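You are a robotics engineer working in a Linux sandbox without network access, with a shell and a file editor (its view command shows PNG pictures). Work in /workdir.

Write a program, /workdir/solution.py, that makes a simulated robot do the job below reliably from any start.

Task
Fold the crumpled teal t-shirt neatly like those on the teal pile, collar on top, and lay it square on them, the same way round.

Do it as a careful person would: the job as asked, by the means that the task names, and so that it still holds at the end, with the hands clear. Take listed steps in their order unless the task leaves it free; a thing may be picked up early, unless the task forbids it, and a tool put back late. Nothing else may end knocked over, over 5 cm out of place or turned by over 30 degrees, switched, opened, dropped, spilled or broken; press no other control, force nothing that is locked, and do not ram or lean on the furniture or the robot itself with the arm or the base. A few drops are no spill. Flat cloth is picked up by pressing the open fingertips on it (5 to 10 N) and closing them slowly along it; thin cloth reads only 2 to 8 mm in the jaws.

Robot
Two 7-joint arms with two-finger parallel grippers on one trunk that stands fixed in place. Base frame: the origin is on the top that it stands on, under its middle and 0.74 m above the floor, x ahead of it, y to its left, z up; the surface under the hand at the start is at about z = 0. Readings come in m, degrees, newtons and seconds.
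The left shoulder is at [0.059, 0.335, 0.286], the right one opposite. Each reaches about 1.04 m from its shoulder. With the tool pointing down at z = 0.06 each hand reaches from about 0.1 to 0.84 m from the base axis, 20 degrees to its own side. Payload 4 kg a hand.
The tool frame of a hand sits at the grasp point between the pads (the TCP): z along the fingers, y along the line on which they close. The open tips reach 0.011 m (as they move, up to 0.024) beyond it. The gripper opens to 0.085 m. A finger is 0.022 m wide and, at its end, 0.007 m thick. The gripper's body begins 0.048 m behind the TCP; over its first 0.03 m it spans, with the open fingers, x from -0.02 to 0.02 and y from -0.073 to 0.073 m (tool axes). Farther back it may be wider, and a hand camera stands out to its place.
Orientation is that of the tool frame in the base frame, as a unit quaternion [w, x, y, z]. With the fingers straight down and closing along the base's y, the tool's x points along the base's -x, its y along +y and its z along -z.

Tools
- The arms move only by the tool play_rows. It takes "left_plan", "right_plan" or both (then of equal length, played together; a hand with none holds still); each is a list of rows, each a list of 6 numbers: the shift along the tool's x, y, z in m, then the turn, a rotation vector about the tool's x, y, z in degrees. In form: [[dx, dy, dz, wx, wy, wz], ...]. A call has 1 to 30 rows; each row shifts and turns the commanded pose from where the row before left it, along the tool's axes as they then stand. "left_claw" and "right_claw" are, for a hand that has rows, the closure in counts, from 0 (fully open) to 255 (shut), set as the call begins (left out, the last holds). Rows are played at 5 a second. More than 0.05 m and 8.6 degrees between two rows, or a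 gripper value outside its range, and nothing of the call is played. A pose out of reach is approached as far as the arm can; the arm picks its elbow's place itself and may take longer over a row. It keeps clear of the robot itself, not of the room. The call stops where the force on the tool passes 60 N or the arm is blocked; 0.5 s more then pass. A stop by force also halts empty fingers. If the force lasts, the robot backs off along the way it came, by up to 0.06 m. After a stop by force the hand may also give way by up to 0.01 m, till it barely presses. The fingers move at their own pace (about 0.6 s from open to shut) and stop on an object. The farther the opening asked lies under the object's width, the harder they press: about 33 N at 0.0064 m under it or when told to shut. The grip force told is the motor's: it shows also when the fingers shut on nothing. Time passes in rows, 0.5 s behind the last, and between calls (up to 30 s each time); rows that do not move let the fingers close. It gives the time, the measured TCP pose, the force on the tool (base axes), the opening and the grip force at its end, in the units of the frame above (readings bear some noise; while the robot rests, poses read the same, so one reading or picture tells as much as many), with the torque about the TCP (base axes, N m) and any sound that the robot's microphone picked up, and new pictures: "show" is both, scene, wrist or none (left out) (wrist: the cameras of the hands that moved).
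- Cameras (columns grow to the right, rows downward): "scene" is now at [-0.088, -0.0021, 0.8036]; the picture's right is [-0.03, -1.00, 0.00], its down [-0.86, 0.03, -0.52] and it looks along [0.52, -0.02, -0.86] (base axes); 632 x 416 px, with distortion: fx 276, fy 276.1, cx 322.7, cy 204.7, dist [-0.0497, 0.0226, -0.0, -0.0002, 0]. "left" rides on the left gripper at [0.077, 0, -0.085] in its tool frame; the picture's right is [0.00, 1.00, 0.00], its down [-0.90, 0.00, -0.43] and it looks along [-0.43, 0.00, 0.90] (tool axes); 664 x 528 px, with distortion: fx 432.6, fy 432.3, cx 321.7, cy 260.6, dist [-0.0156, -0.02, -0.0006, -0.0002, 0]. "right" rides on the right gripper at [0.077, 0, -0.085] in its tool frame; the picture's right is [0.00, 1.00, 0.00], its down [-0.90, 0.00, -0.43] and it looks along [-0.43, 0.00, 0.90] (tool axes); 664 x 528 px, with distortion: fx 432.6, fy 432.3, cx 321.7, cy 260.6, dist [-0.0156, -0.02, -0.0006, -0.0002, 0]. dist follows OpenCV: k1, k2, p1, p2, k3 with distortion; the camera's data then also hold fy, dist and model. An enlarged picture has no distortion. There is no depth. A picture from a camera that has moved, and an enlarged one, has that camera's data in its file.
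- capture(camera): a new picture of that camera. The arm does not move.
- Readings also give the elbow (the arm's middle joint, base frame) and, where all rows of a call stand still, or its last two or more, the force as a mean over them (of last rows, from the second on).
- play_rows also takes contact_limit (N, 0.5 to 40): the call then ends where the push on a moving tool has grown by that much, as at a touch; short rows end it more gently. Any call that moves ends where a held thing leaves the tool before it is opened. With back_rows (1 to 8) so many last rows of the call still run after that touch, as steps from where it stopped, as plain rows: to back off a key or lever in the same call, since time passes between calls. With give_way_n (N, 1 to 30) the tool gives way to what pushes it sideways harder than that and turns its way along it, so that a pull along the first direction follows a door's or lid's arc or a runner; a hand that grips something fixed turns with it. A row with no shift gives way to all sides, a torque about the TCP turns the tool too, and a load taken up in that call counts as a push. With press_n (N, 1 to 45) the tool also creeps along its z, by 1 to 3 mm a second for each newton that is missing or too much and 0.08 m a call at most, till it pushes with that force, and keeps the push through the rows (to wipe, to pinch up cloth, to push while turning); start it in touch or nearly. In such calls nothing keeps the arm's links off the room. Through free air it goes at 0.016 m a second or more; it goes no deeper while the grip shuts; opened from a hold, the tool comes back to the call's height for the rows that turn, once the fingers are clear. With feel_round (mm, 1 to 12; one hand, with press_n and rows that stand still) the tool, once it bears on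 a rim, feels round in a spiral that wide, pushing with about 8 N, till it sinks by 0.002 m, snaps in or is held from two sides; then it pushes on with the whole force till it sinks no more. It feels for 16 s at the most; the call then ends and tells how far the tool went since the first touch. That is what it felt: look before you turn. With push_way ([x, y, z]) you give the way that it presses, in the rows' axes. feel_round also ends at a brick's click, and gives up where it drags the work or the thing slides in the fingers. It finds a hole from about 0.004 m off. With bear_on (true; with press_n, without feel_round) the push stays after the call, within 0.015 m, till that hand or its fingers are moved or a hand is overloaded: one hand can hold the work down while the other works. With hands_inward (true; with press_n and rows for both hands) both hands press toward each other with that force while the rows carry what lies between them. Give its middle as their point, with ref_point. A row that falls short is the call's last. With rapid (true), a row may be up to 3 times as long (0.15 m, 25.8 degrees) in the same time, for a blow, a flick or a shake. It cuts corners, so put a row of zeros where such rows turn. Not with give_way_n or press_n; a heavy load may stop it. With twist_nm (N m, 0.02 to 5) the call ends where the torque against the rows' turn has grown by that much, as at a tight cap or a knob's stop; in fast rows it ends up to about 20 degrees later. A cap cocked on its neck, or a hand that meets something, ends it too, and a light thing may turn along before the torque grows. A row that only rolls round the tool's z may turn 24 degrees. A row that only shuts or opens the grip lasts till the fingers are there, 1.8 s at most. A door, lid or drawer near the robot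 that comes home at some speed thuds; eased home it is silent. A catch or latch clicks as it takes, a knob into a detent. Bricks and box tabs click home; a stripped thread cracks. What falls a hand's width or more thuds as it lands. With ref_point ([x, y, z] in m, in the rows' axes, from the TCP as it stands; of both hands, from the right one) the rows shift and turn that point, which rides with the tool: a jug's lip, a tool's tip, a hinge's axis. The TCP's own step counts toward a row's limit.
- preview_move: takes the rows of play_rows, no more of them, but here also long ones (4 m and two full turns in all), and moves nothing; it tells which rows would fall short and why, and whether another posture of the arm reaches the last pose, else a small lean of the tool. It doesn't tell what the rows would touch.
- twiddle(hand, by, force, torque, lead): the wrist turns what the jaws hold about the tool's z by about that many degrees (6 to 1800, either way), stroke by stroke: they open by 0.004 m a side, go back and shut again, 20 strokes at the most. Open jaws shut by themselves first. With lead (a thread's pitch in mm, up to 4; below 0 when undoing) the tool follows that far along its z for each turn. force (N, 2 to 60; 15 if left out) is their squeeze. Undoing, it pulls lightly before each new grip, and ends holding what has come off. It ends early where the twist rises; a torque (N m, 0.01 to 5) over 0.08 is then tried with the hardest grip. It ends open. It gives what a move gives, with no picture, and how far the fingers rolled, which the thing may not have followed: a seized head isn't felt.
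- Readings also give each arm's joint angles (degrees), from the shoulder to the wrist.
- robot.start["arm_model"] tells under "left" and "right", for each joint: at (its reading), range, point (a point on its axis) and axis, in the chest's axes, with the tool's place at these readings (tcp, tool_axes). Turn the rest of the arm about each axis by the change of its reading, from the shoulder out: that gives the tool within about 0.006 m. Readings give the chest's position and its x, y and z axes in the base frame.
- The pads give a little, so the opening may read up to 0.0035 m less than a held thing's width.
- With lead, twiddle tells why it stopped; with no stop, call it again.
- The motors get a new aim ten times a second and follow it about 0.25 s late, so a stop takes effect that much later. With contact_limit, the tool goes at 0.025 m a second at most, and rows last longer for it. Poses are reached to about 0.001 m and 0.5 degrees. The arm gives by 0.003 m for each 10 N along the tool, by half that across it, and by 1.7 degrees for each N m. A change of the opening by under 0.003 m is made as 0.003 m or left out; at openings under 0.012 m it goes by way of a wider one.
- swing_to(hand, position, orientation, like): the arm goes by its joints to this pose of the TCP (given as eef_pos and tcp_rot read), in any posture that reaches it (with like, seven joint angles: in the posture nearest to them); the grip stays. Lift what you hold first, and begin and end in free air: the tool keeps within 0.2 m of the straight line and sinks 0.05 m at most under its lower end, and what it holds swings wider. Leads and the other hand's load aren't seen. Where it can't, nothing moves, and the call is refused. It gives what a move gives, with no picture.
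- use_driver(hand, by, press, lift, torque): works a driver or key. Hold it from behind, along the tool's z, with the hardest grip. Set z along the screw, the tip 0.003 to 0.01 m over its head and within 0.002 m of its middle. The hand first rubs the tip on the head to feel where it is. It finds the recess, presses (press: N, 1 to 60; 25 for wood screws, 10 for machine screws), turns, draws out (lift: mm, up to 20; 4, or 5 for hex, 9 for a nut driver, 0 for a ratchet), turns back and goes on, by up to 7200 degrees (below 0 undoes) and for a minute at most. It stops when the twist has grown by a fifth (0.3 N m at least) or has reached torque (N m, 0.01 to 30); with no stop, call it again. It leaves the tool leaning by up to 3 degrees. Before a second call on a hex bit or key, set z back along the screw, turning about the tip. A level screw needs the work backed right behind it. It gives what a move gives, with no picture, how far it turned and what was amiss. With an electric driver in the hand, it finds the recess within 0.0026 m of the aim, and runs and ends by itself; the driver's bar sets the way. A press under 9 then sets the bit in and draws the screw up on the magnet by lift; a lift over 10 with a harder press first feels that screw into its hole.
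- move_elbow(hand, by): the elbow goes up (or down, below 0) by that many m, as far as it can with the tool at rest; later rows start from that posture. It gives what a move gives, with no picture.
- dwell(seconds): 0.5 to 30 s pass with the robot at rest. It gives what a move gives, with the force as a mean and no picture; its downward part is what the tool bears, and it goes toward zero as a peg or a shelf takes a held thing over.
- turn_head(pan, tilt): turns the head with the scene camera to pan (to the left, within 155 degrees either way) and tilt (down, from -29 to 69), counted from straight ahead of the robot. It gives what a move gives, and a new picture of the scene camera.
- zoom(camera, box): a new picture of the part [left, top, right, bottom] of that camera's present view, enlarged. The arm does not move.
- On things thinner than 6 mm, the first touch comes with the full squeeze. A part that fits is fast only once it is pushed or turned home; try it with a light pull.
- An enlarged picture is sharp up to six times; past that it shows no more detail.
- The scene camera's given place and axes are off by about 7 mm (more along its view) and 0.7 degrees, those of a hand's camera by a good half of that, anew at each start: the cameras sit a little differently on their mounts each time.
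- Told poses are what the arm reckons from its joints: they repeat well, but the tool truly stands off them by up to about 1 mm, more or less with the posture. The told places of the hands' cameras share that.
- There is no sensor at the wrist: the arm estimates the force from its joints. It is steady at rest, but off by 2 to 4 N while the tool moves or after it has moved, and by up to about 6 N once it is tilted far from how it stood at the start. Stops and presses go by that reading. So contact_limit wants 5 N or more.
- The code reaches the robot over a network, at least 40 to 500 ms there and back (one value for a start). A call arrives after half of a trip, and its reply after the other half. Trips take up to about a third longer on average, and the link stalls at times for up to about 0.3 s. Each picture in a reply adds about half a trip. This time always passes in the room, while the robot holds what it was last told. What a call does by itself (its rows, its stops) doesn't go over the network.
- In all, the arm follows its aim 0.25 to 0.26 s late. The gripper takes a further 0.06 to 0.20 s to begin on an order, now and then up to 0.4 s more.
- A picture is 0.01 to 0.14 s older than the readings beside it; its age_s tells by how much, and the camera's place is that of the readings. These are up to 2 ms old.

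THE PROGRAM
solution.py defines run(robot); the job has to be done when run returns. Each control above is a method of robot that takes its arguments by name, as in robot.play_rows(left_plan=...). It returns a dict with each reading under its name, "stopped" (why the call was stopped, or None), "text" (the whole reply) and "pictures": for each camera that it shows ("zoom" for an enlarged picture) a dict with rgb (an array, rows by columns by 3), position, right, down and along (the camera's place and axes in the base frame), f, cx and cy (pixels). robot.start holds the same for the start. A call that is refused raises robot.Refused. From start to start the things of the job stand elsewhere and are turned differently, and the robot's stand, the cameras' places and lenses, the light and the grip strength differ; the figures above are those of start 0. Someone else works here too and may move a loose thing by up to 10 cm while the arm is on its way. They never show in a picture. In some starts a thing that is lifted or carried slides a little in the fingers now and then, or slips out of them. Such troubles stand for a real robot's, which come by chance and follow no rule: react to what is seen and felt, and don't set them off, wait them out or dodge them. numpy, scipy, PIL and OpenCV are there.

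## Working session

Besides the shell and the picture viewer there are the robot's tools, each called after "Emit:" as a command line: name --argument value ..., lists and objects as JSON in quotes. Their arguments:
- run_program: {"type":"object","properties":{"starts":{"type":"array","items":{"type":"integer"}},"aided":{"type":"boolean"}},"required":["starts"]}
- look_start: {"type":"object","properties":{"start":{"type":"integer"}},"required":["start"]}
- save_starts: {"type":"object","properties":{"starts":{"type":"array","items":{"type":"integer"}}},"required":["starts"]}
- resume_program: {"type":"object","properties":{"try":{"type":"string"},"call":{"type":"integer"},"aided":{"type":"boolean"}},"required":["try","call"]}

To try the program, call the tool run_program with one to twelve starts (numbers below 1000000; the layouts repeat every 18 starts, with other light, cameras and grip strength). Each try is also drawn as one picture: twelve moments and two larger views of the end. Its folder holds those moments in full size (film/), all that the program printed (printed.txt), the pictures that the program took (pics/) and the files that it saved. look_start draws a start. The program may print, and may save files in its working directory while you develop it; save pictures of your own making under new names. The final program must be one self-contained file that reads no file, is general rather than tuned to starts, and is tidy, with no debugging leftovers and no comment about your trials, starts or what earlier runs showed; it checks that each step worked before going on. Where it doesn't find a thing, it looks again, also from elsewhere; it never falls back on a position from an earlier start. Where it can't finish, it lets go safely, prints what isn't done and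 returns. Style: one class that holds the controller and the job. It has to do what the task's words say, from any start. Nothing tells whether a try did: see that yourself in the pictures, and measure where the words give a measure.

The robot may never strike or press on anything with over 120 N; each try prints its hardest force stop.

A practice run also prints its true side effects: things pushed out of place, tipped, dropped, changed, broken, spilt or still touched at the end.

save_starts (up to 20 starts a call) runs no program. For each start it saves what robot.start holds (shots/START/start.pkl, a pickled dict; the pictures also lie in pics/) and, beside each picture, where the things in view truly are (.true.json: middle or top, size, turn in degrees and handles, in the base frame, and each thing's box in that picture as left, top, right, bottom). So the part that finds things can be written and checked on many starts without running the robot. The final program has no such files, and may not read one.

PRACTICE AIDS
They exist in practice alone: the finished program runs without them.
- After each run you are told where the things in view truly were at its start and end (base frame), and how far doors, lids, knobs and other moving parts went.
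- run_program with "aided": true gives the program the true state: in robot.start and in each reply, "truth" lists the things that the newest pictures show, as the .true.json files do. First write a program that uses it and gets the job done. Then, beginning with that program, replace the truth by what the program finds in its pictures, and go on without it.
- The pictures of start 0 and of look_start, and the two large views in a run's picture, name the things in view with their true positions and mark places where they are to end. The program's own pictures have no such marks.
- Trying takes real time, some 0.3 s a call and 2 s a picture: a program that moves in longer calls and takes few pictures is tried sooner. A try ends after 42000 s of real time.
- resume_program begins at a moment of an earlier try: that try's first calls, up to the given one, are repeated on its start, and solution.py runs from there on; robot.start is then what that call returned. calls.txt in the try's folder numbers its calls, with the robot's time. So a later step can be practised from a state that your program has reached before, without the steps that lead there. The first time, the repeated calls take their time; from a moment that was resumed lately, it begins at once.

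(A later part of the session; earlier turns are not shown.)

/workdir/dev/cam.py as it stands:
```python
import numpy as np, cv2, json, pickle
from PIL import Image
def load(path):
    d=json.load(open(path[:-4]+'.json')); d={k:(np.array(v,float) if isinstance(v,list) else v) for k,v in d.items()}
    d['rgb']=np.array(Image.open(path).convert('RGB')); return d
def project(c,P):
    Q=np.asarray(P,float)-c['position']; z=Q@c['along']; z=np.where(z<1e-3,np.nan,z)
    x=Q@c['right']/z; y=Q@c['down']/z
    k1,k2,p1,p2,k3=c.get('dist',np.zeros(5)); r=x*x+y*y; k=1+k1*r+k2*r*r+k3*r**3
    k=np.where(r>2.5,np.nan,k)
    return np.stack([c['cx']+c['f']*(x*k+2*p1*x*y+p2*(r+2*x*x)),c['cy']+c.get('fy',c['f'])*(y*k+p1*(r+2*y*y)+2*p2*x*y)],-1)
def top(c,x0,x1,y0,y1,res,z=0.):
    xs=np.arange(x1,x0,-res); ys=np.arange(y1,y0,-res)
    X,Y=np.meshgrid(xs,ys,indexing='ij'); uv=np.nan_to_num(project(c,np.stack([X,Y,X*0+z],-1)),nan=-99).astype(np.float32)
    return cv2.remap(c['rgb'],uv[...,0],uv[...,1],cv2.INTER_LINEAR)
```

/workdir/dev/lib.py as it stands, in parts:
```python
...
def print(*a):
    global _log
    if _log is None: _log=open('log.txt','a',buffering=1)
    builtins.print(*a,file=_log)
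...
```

View /workdir/pics/m.png

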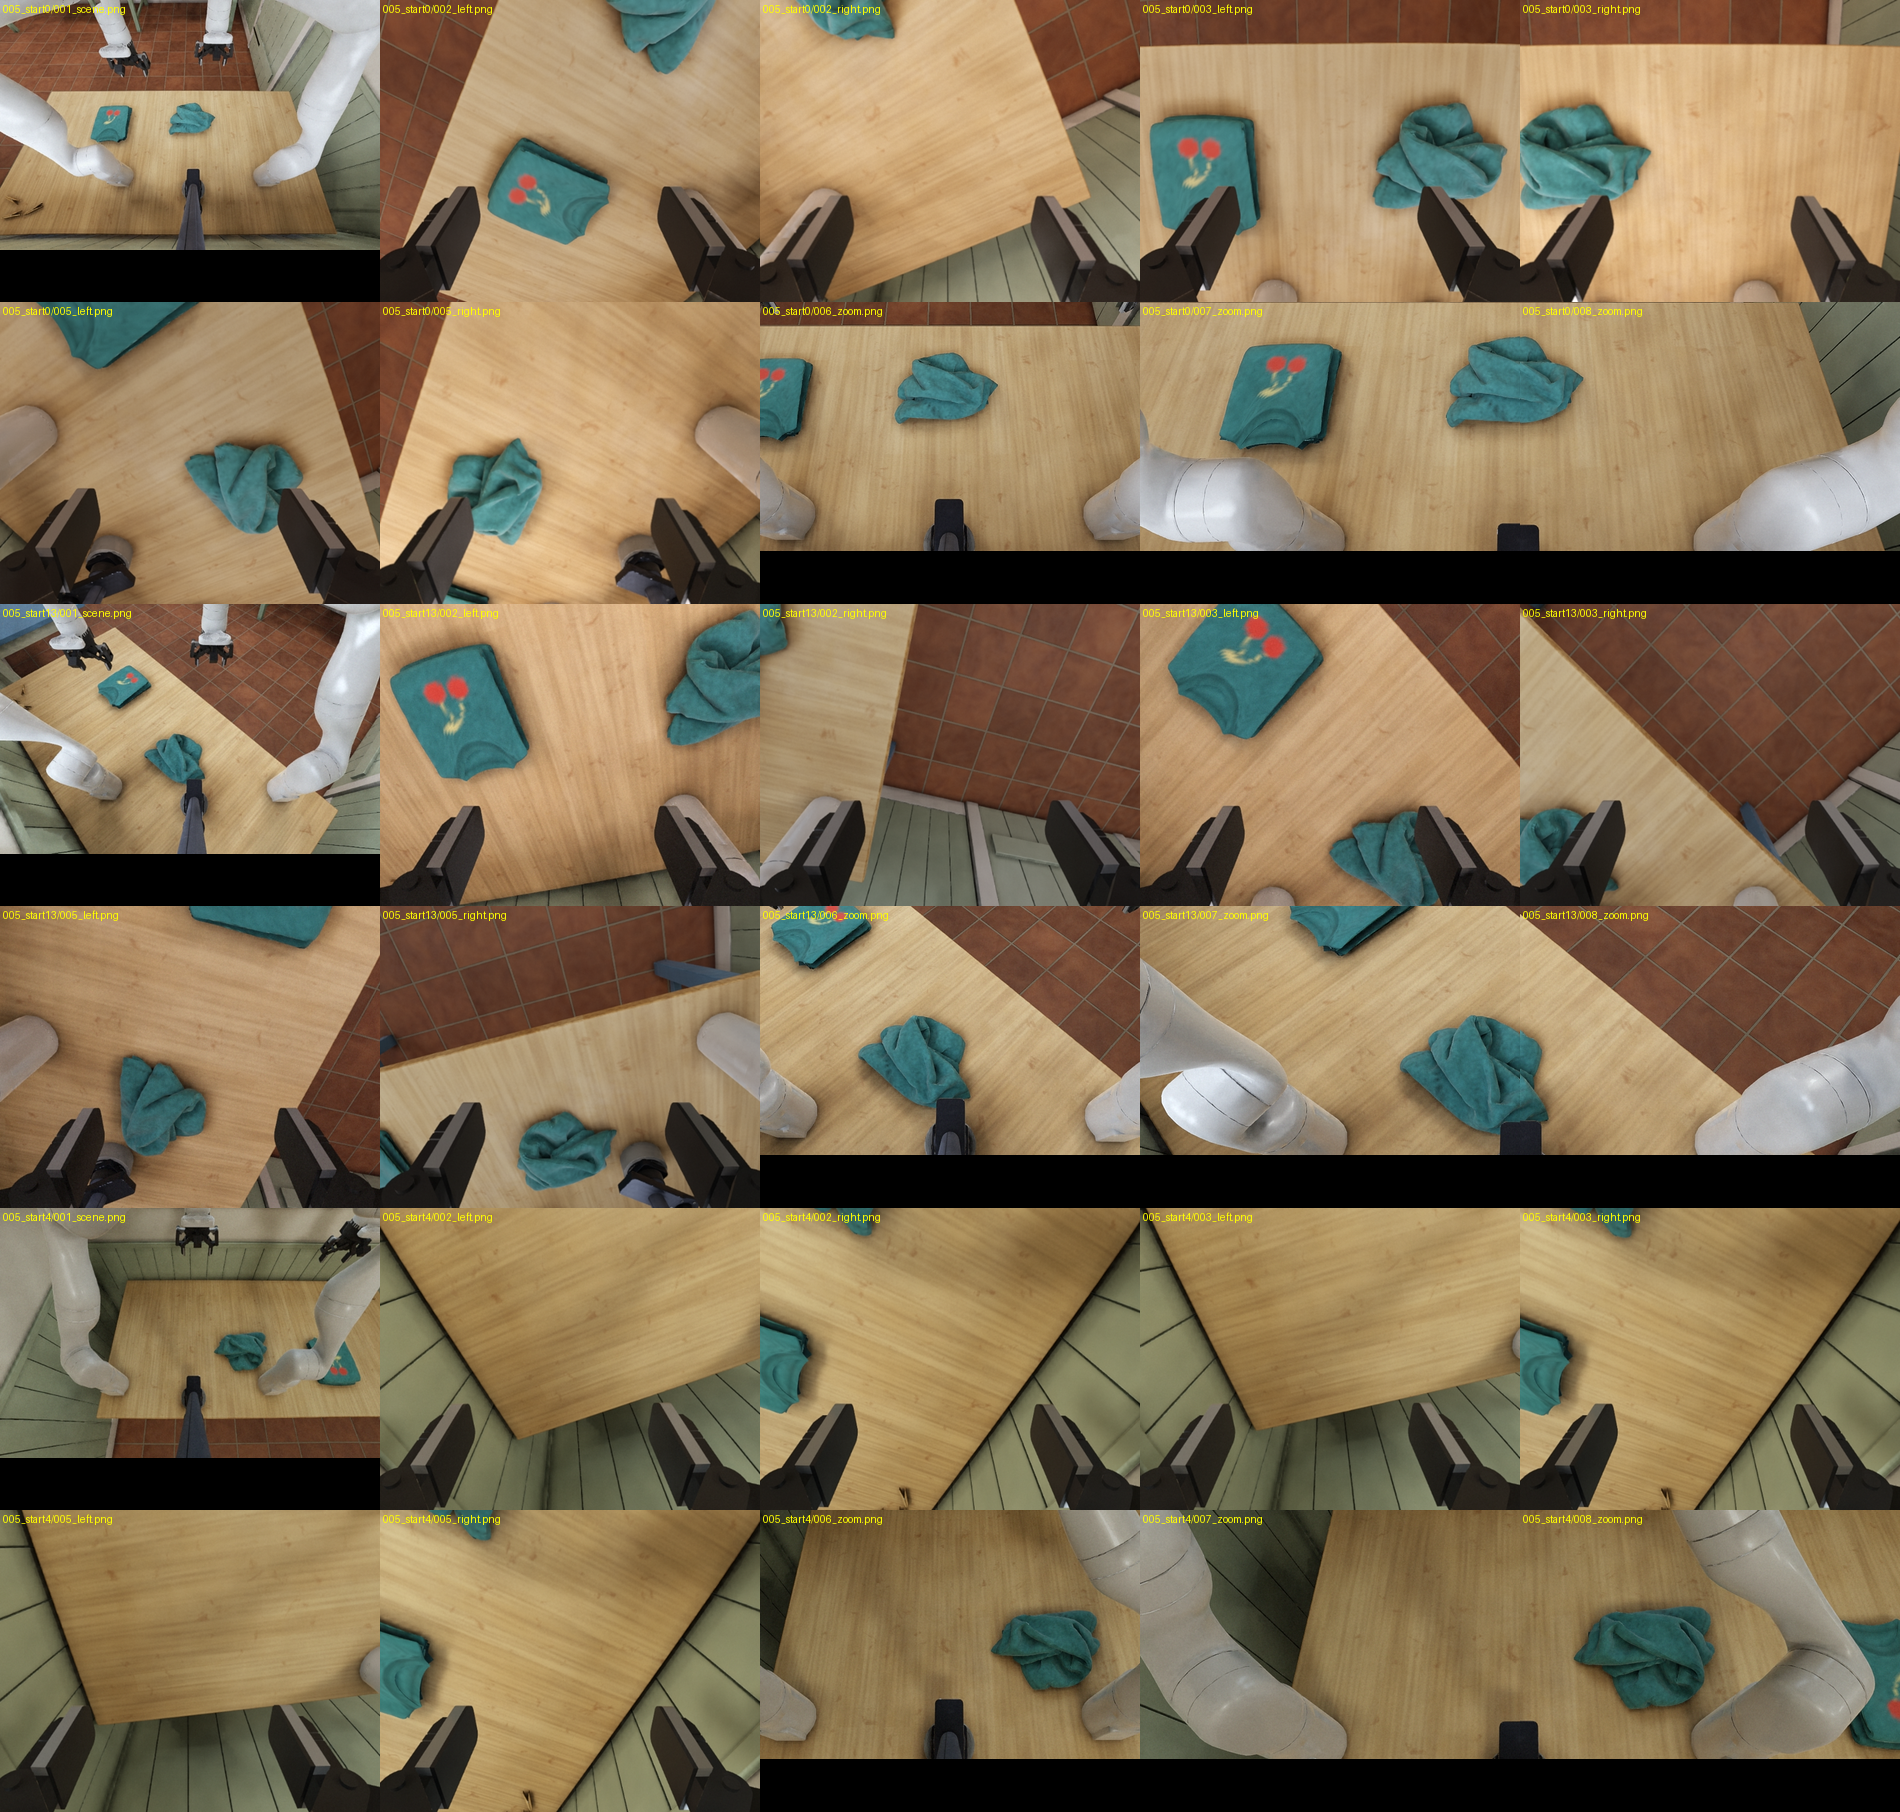

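```bash
mkdir -p /workdir/src && cd /workdir/src && cat > p0_head.py <<'E'
"""Folds a crumpled t-shirt and lays it on the pile of folded ones.

Lengths are in m and angles in degrees, all in the base frame. A hand's pose is the vector
[x, y, z, azimuth, lean_x, lean_y]: the place of the shut fingertips, the side to which the hand's
camera stands out (the fingers close across it) and the lean of the fingers from straight down.
"""
import itertools
from types import SimpleNamespace

import cv2
import numpy as np
from scipy import ndimage, optimize
from scipy.spatial.transform import Rotation

HANDS = ('left', 'right')
SIDE = {'left': 1.0, 'right': -1.0}

# Top views: a row is a step along x and a column a step along y.
CELL = 0.0015
CORNER = np.array([-0.3, -0.96])
SHAPE = (800, 1280)

E
cat > p1_vision.py <<'E'

# ---------------------------------------------------------------- plane geometry

def unit(vector):
    vector = np.asarray(vector, float)
    return vector / np.maximum(np.linalg.norm(vector, axis=-1, keepdims=True), 1e-9)


def heading(angle):
    """The level unit vector at this angle."""
    return np.stack([np.cos(np.radians(angle)), np.sin(np.radians(angle))], -1)


def bearing(vector):
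    vector = np.asarray(vector, float)
    return np.degrees(np.arctan2(vector[..., 1], vector[..., 0]))


def left_of(vector):
    vector = np.asarray(vector, float)
    return np.stack([-vector[..., 1], vector[..., 0]], -1)


def wrapped(angle):
    return (angle + 180.0) % 360.0 - 180.0


def distance(a, b):
    return np.linalg.norm(np.asarray(a, float) - b, axis=-1)


# ---------------------------------------------------------------- cameras

def camera_axes(picture):
    return np.stack([picture['right'], picture['down'], picture['along']], 1)


def remounted(picture, error):
    """The picture with its camera shifted and turned by error, in the camera's own axes."""
    axes = camera_axes(picture)
    right, down, along = (axes @ Rotation.from_rotvec(error[3:]).as_matrix()).T
    return {**picture, 'position': picture['position'] + axes @ error[:3], 'right': right, 'down': down, 'along': along}


def project(picture, points):
    """The pixels (column, row) that show these points; far outside the picture where none does."""
    local = (np.asarray(points, float) - picture['position']) @ camera_axes(picture)
    x, y = np.moveaxis(local[..., :2] / np.maximum(local[..., 2:], 1e-3), -1, 0)
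    k1, k2, p1, p2, k3 = picture.get('dist', np.zeros(5))
    r2 = np.minimum(x * x + y * y, 2.5)
    gain = 1 + r2 * (k1 + r2 * (k2 + r2 * k3))
    column = picture['cx'] + picture['f'] * (x * gain + 2 * p1 * x * y + p2 * (r2 + 2 * x * x))
    row = picture['cy'] + picture.get('fy', picture['f']) * (y * gain + 2 * p2 * x * y + p1 * (r2 + 2 * y * y))
    return np.where((r2 < 2.5)[..., None], np.stack([column, row], -1), -1e4)


def at_height(points, z):
    points = np.asarray(points, float)
    return np.concatenate([points, np.full(points.shape[:-1] + (1,), z)], -1)


def cell_points(cells):
    return CORNER + CELL * np.asarray(cells, float)


def point_cells(points):
    return np.clip(np.rint((np.asarray(points) - CORNER) / CELL).astype(int), 0, np.array(SHAPE) - 1)


def sample(raster, points):
    cells = point_cells(points)
    return raster[cells[..., 0], cells[..., 1]]


def top_view(picture, z=0.0):
    """The picture as if everything in it lay at height z and were seen from above; black where unseen."""
    coarse = np.stack(np.meshgrid(np.arange(1.5, SHAPE[0], 4), np.arange(1.5, SHAPE[1], 4), indexing='ij'), -1)
    pixels = project(picture, at_height(cell_points(coarse), z)).astype(np.float32)
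    return cv2.remap(picture['rgb'], cv2.resize(pixels, SHAPE[::-1]), None, cv2.INTER_LINEAR)


def disc(radius):
    size = 2 * int(round(radius / CELL)) + 1
    return cv2.getStructuringElement(cv2.MORPH_ELLIPSE, (size, size))


def morph(mask, operation, radius):
    return cv2.morphologyEx(mask.astype(np.uint8), operation, disc(radius)) > 0


def hues(image):
    """The logarithms of red over green and of green over blue, and the brightness."""
    smooth = cv2.GaussianBlur(image.astype(np.float32), (0, 0), 0.8) + 3
    red, green, blue = np.moveaxis(smooth, -1, 0)
    return np.log(red / green), np.log(green / blue), green


def wood_mask(image):
    """Where a top view shows the bare table: what has the colour that prevails among the warm ones."""
    red, yellow, bright = hues(image)
    warm = (red > 0.03) & (red < 0.33) & (yellow > 0.14) & (yellow > 0.9 * red) & (bright > 50)
    if warm.sum() < 1000:
        return warm
    usual_red, usual_yellow = np.median(red[warm]), np.median(yellow[warm])
    like = (abs(red - usual_red - 0.02) < 0.09) & (yellow > 0.72 * usual_yellow) & (yellow < usual_yellow + 0.2)
    return morph(morph(like & (bright > 40), cv2.MORPH_CLOSE, 0.003), cv2.MORPH_OPEN, 0.008)


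def wood_grain(picture):
    """The fine pattern of the table in a top view, and where there is any."""
    image = top_view(picture)
    wood = morph(wood_mask(image), cv2.MORPH_ERODE, 0.01)
    shade = np.log(image[..., 1:].sum(-1, dtype=np.float32) + 4)
    return (cv2.GaussianBlur(shade, (0, 0), 1.2) - cv2.GaussianBlur(shade, (0, 0), 5)) * wood, wood


def grain_matches(first, second, half=28, reach=30):
    """Pairs of table points at which two results of wood_grain show the same patch."""
    pairs, margin = [], half + reach
    for row, column in itertools.product(range(margin, SHAPE[0] - margin, 36), range(margin, SHAPE[1] - margin, 36)):
        patch = np.s_[row - half:row + half + 1, column - half:column + half + 1]
        if second[1][patch].mean() < 0.95 or first[1][patch].mean() < 0.8:
            continue
        window = first[0][row - margin:row + margin + 1, column - margin:column + margin + 1]
        score = cv2.matchTemplate(window, second[0][patch], cv2.TM_CCOEFF_NORMED)
        i, j = np.unravel_index(score.argmax(), score.shape)
        if score[i, j] < 0.6 or min(i, j) == 0 or max(i, j) == 2 * reach:
            continue
        fine = [0.5 * (a - c) / min(a - 2 * b + c, -1e-6) for a, b, c in (score[i - 1:i + 2, j], score[i, j - 1:j + 2])]
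        pairs.append([[row + i - reach + fine[0], column + j - reach + fine[1]], [row, column]])
    return cell_points(np.reshape(pairs, (-1, 2, 2)))


def mount_errors(views):
    """How each camera sits on its mount, from the table's grain in (camera name, picture) views."""
    names = ['scene', *HANDS]
    grains = [wood_grain(picture) for _, picture in views]
    links = []
    for a, b in itertools.combinations(range(len(views)), 2):
        pairs = grain_matches(grains[a], grains[b]) if views[b][0] != 'scene' else []
        if len(pairs) >= 4:
            links.append([(*views[k], at_height(pairs[:, end], 0.0)) for end, k in enumerate((a, b))])
    spread = np.array([[0.006] * 3 + [0.01] * 3] + 2 * [[0.004] * 3 + [0.006] * 3])

    def landing(name, picture, points, errors):
        true = remounted(picture, errors[names.index(name)])
        rays = (points - picture['position']) @ camera_axes(picture) @ camera_axes(true).T
        return (true['position'] - rays * true['position'][2] / rays[:, 2:])[:, :2]

    def misfit(scaled):
        errors = scaled.reshape(3, 6) * spread
        return np.concatenate([0.5 * scaled] + [(landing(*a, errors) - landing(*b, errors)).ravel() / 0.0015 for a, b in links])

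    rough = optimize.least_squares(misfit, np.zeros(18), loss='soft_l1').x
    fit = optimize.least_squares(misfit, rough, loss='cauchy')
    agreeing = int((abs(fit.fun[18:]).reshape(-1, 2).max(1) < 1.5).sum())
    return dict(zip(names, fit.x.reshape(3, 6) * spread)), agreeing

E
cd /workdir/dev && cat > t_cal2.py <<'E'
import sys,glob,time
exec(open('../src/p0_head.py').read()+open('../src/p1_vision.py').read())
from cam import load
np.set_printoptions(precision=1,suppress=True,linewidth=200)
for s in (0,2,13,15,4):
    fs=sorted(glob.glob(f'../runs/005_start{s}/pics/*.png'))
    z=[load(f) for f in fs if 'zoom' in f]
    w=[(f[:-4].split('_')[-1],load(f)) for f in fs if ('left' in f or 'right' in f) and '000_' not in f][:6]
    for V in ([('scene',z[0])]+w,[('scene',q) for q in z]+w,[('scene',z[0])]+w[:2]+w[4:]):
        t=time.time(); e,n=mount_errors(V)
        c=z[0]; tc=remounted(c,e['scene']); P=np.array([[0.15,0.2,0],[0.5,-0.2,0],[0.3,0,0]])
        rays=(P-c['position'])@camera_axes(c)@camera_axes(tc).T; L=tc['position']-rays*tc['position'][2]/rays[:,2:]
        print(s,n,f'{time.time()-t:.1f}s',(L-P)[:,:2].ravel()*1000,*[np.r_[v[:3]*1000,np.degrees(v[3:])] for v in e.values()])
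E
python3 t_cal2.py
```

```text
0 433 2.0s [10.3 -0.5 14.1 -4.7 12.1 -2.8] [  1.1 -15.9  -4.2  -0.3   0.1  -0.1] [-1.4  1.5  4.7  0.  -0.5  0.1] [ 0.  -1.   2.7 -0.2  0.1 -0.3]
0 637 2.4s [10.3 -0.6 14.2 -4.6 12.1 -2.7] [  1.8 -14.7  -4.1  -0.2   0.1  -0.1] [-1.3  1.9  4.3  0.1 -0.5  0.1] [-0.3 -1.1  2.9 -0.2  0.1 -0.2]
0 245 0.9s [ 9.6 -1.1 14.4 -4.7 11.9 -3.1] [  5.  -13.2  -4.9  -0.1  -0.1  -0.1] [-0.3  4.   2.2  0.3 -0.7  0. ] [ 2.  -0.9  2.5 -0.1 -0.1 -0.5]
2 144 1.3s [ -7.5 -18.4 -11.7 -19.9  -9.8 -18.4] [ 3.   5.2  0.5 -0.2  1.   0.2] [-0.1 -1.   0.2  0.1  0.  -0. ] [ 5.2  3.   0.3 -0.4 -0.1  0.1]
2 215 1.5s [ -7.3 -18.2 -11.5 -19.9  -9.7 -18.2] [ 2.8  5.2  0.4 -0.2  1.   0.2] [-0.1 -1.   0.2  0.1  0.  -0. ] [ 5.6  2.9  0.4 -0.4 -0.1  0.1]
2 74 0.8s [ -8.1 -19.  -11.5 -19.6 -10.  -18.6] [ 4.3  5.   0.7 -0.3  0.9  0.1] [-0.1 -1.   0.2  0.1  0.  -0. ] [ 5.   2.8  0.5 -0.4 -0.  -0.1]
13 334 1.6s [-3.4  2.5  2.5  1.8 -0.5  1.7] [ 3.  -2.6 -8.6 -0.2 -0.3 -0.4] [-2.8 -5.7 -2.2  0.  -0.2  0.1] [-3.8  2.3  3.4  0.6  0.2 -0.3]
13 471 1.9s [-3.4  2.6  2.5  1.8 -0.5  1.8] [ 2.8 -2.6 -8.6 -0.2 -0.3 -0.4] [-2.7 -5.5 -2.3  0.  -0.2  0.1] [-3.9  2.7  3.4  0.7  0.2 -0.2]
13 170 0.9s [-3.6  2.5  3.3  1.3 -0.4  1.7] [ 1.8 -0.4 -9.4 -0.  -0.2 -0.4] [-2.2 -4.  -3.5  0.2 -0.3  0.1] [-4.3  1.4  3.   0.5  0.3 -0.2]
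15 212 1.2s [-8.8  7.3 -9.   8.5 -8.6  7.5] [-1.8  6.9 -3.7 -0.  -0.4 -0. ] [-0.3 -1.7  8.9  0.2 -0.2 -0.2] [-0.8 -1.8  3.4  0.2 -0.  -0.1]
15 293 1.4s [-8.1  7.3 -8.7  9.1 -8.2  7.9] [-3.6  7.4 -1.8  0.  -0.3 -0. ] [-0.1 -1.5 10.   0.3 -0.2 -0.1] [-1.1 -1.8  1.   0.1 -0.1 -0.2]
15 84 0.6s [-8.4  7.1 -8.5  8.4 -8.1  7.3] [-1.9  5.6 -3.5 -0.1 -0.3 -0. ] [-0.7 -1.9  9.8  0.2 -0.2 -0.1] [-2.5 -0.7  1.8  0.1 -0.2 -0.1]
4 384 1.0s [-2.4 -6.5 -1.  -2.  -2.1 -3.8] [ 0.1  7.3  5.7  0.3  0.2 -0.4] [ 0.3 -1.3  8.8  0.5  0.4  0.1] [ 7.   3.5  2.1 -0.1  0.4  0.1]
4 494 1.4s [-4.  -6.  -0.4 -4.3 -2.7 -4.7] [ 2.3  8.  -0.7  0.4  0.1 -0.3] [ 0.9 -0.8  5.4  0.4  0.3  0. ] [ 3.5 -1.5  0.7  0.   0.5 -0.3]
4 163 0.7s [-4.  -5.5 -0.7 -4.4 -2.9 -4.4] [ 0.6  7.7 -1.1  0.3  0.2 -0.3] [ 0.3 -0.5  5.6  0.5  0.3  0.1] [ 5.1  3.4  0.3 -0.2  0.3  0.1]
```

```bash
cd /workdir/src && cat > p2_shape.py <<'E'

# ---------------------------------------------------------------- cloth in a top view

def print_mask(image):
    """The red of the print on a shirt's front."""
    red, _, bright = hues(image)
    return (red > 0.72) & (image[..., 0] > 110) & (bright > 15)


def cloth_patches(image, least=0.008):
    """Masks of the teal things in a top view that cover at least that area, the largest first."""
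    red, yellow, bright = hues(image)
    teal = morph((red < -0.14) & (yellow > -0.17) & (yellow < 0.3) & (bright > 12), cv2.MORPH_OPEN, 0.0015)
    cloth = teal | (morph(print_mask(image), cv2.MORPH_DILATE, 0.004) & morph(teal, cv2.MORPH_CLOSE, 0.025))
    labels, count = ndimage.label(morph(cloth, cv2.MORPH_CLOSE, 0.003))
    areas = np.bincount(labels.ravel(), minlength=count + 1)[1:] * CELL ** 2
    return [ndimage.binary_fill_holes(labels == k + 1) for k in np.argsort(-areas) if areas[k] > least]


def outline(mask):
    """The edge of a mask as evenly spaced points, counterclockwise."""
    contour = max(cv2.findContours(mask.astype(np.uint8), cv2.RETR_EXTERNAL, cv2.CHAIN_APPROX_NONE)[0], key=len)
    points = ndimage.gaussian_filter1d(cell_points(contour[:, 0, ::-1]), 1.5, axis=0, mode='wrap')
    if (left_of(points) * np.roll(points, -1, 0)).sum() < 0:
        points = points[::-1]
    closed = np.vstack([points, points[:1]])
    along = np.r_[0, np.cumsum(distance(closed[1:], closed[:-1]))]
    even = np.arange(0, along[-1], EDGE_STEP)
    return np.stack([np.interp(even, along, closed[:, k]) for k in (0, 1)], 1)


def shape_of(mask, image):
    cells = np.argwhere(mask)
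    marks = cell_points(np.argwhere(print_mask(image) & mask))
    return SimpleNamespace(mask=mask, image=image, edge=outline(mask), centre=cell_points(cells.mean(0)),
                           area=len(cells) * CELL ** 2, marks=marks, printed=len(marks) * CELL ** 2)


def corners(edge, scale=0.03, least=42.0):
    """The outward corners of an outline, in order: index, point, turn and the way into the cloth."""
    span = int(scale / EDGE_STEP)
    behind, ahead = unit(edge - np.roll(edge, span, 0)), unit(np.roll(edge, -span, 0) - edge)
    turn = wrapped(bearing(ahead) - bearing(behind))
    peaks = (turn >= ndimage.maximum_filter1d(turn, 2 * span - 1, mode='wrap')) & (turn > least)
    return [SimpleNamespace(index=k, point=edge[k], turn=turn[k], inward=unit(ahead[k] - behind[k]))
            for k in np.flatnonzero(peaks)]


def square_ends(edge, widths, side, bow):
    """Straight stretches of an outline between two roughly right-angled corners, the truest first.

    Their width lies within widths, they bow by bow at most, and the edges next to them are followed for side.
    """
    found, ends = corners(edge), []
    for first, second in itertools.permutations(found, 2):
        width = distance(first.point, second.point)
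        steps = (second.index - first.index) % len(edge)
        if not widths[0] < width < widths[1] or steps * EDGE_STEP > 1.25 * width:
            continue
        across = unit(second.point - first.point)
        inward = left_of(across)
        sag = abs((edge[(first.index + np.arange(steps)) % len(edge)] - first.point) @ inward).max()
        run = int(side / EDGE_STEP)
        sides = [edge[(first.index - run) % len(edge)] - first.point, edge[(second.index + run) % len(edge)] - second.point]
        skew = max(abs(wrapped(bearing(way) - bearing(inward))) for way in sides)
        if sag < bow and skew < 35 and min(np.linalg.norm(sides, axis=1)) > 0.85 * side:
            flaw = sag / bow + skew / 35 + 2 * abs(width - np.mean(widths)) / np.ptp(widths)
            ends.append(SimpleNamespace(points=np.array([first.point, second.point]), middle=(first.point + second.point) / 2,
                                        across=across, inward=inward, width=width, flaw=flaw))
    return sorted(ends, key=lambda end: end.flaw)

E
cat >> p0_head.py <<'E'
EDGE_STEP = 0.002

E
cd /workdir/dev && cat > vis.py <<'E'
import sys,glob,time,os
for f in ('p0_head','p1_vision','p2_shape'): exec(open(f'/workdir/src/{f}.py').read())
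from cam import load
np.set_printoptions(precision=3,suppress=True,linewidth=200)
def px(p): c=point_cells(p); return (int(c[1]),int(c[0]))
def crop(im,c,r=0.33):
    i,j=point_cells(c); n=int(r/CELL); im=np.pad(im,((n,n),(n,n),(0,0)))
    return np.ascontiguousarray(im[i:i+2*n,j:j+2*n][::-1,::-1])
def sheet(ims,cols,names=None,w=None,out='/workdir/pics/m.png'):
    if w: ims=[cv2.resize(i,(w,int(w*i.shape[0]/i.shape[1])),interpolation=cv2.INTER_AREA) for i in ims]
    for i,n in zip(ims,names or []):
        for k,l in enumerate(n.split('\n')): cv2.putText(i,l,(3,13+14*k),cv2.FONT_HERSHEY_SIMPLEX,0.42,(255,255,255),1,cv2.LINE_AA)
    ims=ims+[np.zeros_like(ims[0])]*(-len(ims)%cols)
    cv2.imwrite(out,np.vstack([np.hstack(ims[k:k+cols]) for k in range(0,len(ims),cols)])[...,::-1])
E
cat > t_shape.py <<'E'
from vis import *
fs=sorted(glob.glob('../runs/004_start*/pics/0[23]*_zoom.png'))+sorted(glob.glob('../runs/004_start*/pics/00*_zoom.png'))
ims=[];names=[]
for f in fs:
    im=top_view(load(f),0.004); P=cloth_patches(im); s=shape_of(P[0],im); d=im.copy()
    for p in s.edge: cv2.circle(d,px(p),0,(255,255,0))
    for c in corners(s.edge): cv2.circle(d,px(c.point),4,(255,0,255))
    H=square_ends(s.edge,(0.27,0.36),0.09,0.025); C=square_ends(s.edge,(0.08,0.125),0.035,0.01)
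    for e in H[:1]: cv2.line(d,px(e.points[0]),px(e.points[1]),(255,0,0),2)
    for e in C: cv2.line(d,px(e.points[0]),px(e.points[1]),(0,0,255),2)
    ims.append(crop(d,s.centre,0.3)); names.append(f'{f[8:-9]} A={s.area:.3f}\n'+' '.join(f'{e.width:.3f}/{e.flaw:.1f}' for e in H+C))
sheet(ims,6,names,320)
E
python3 t_shape.py
```

```text
(no output)
```

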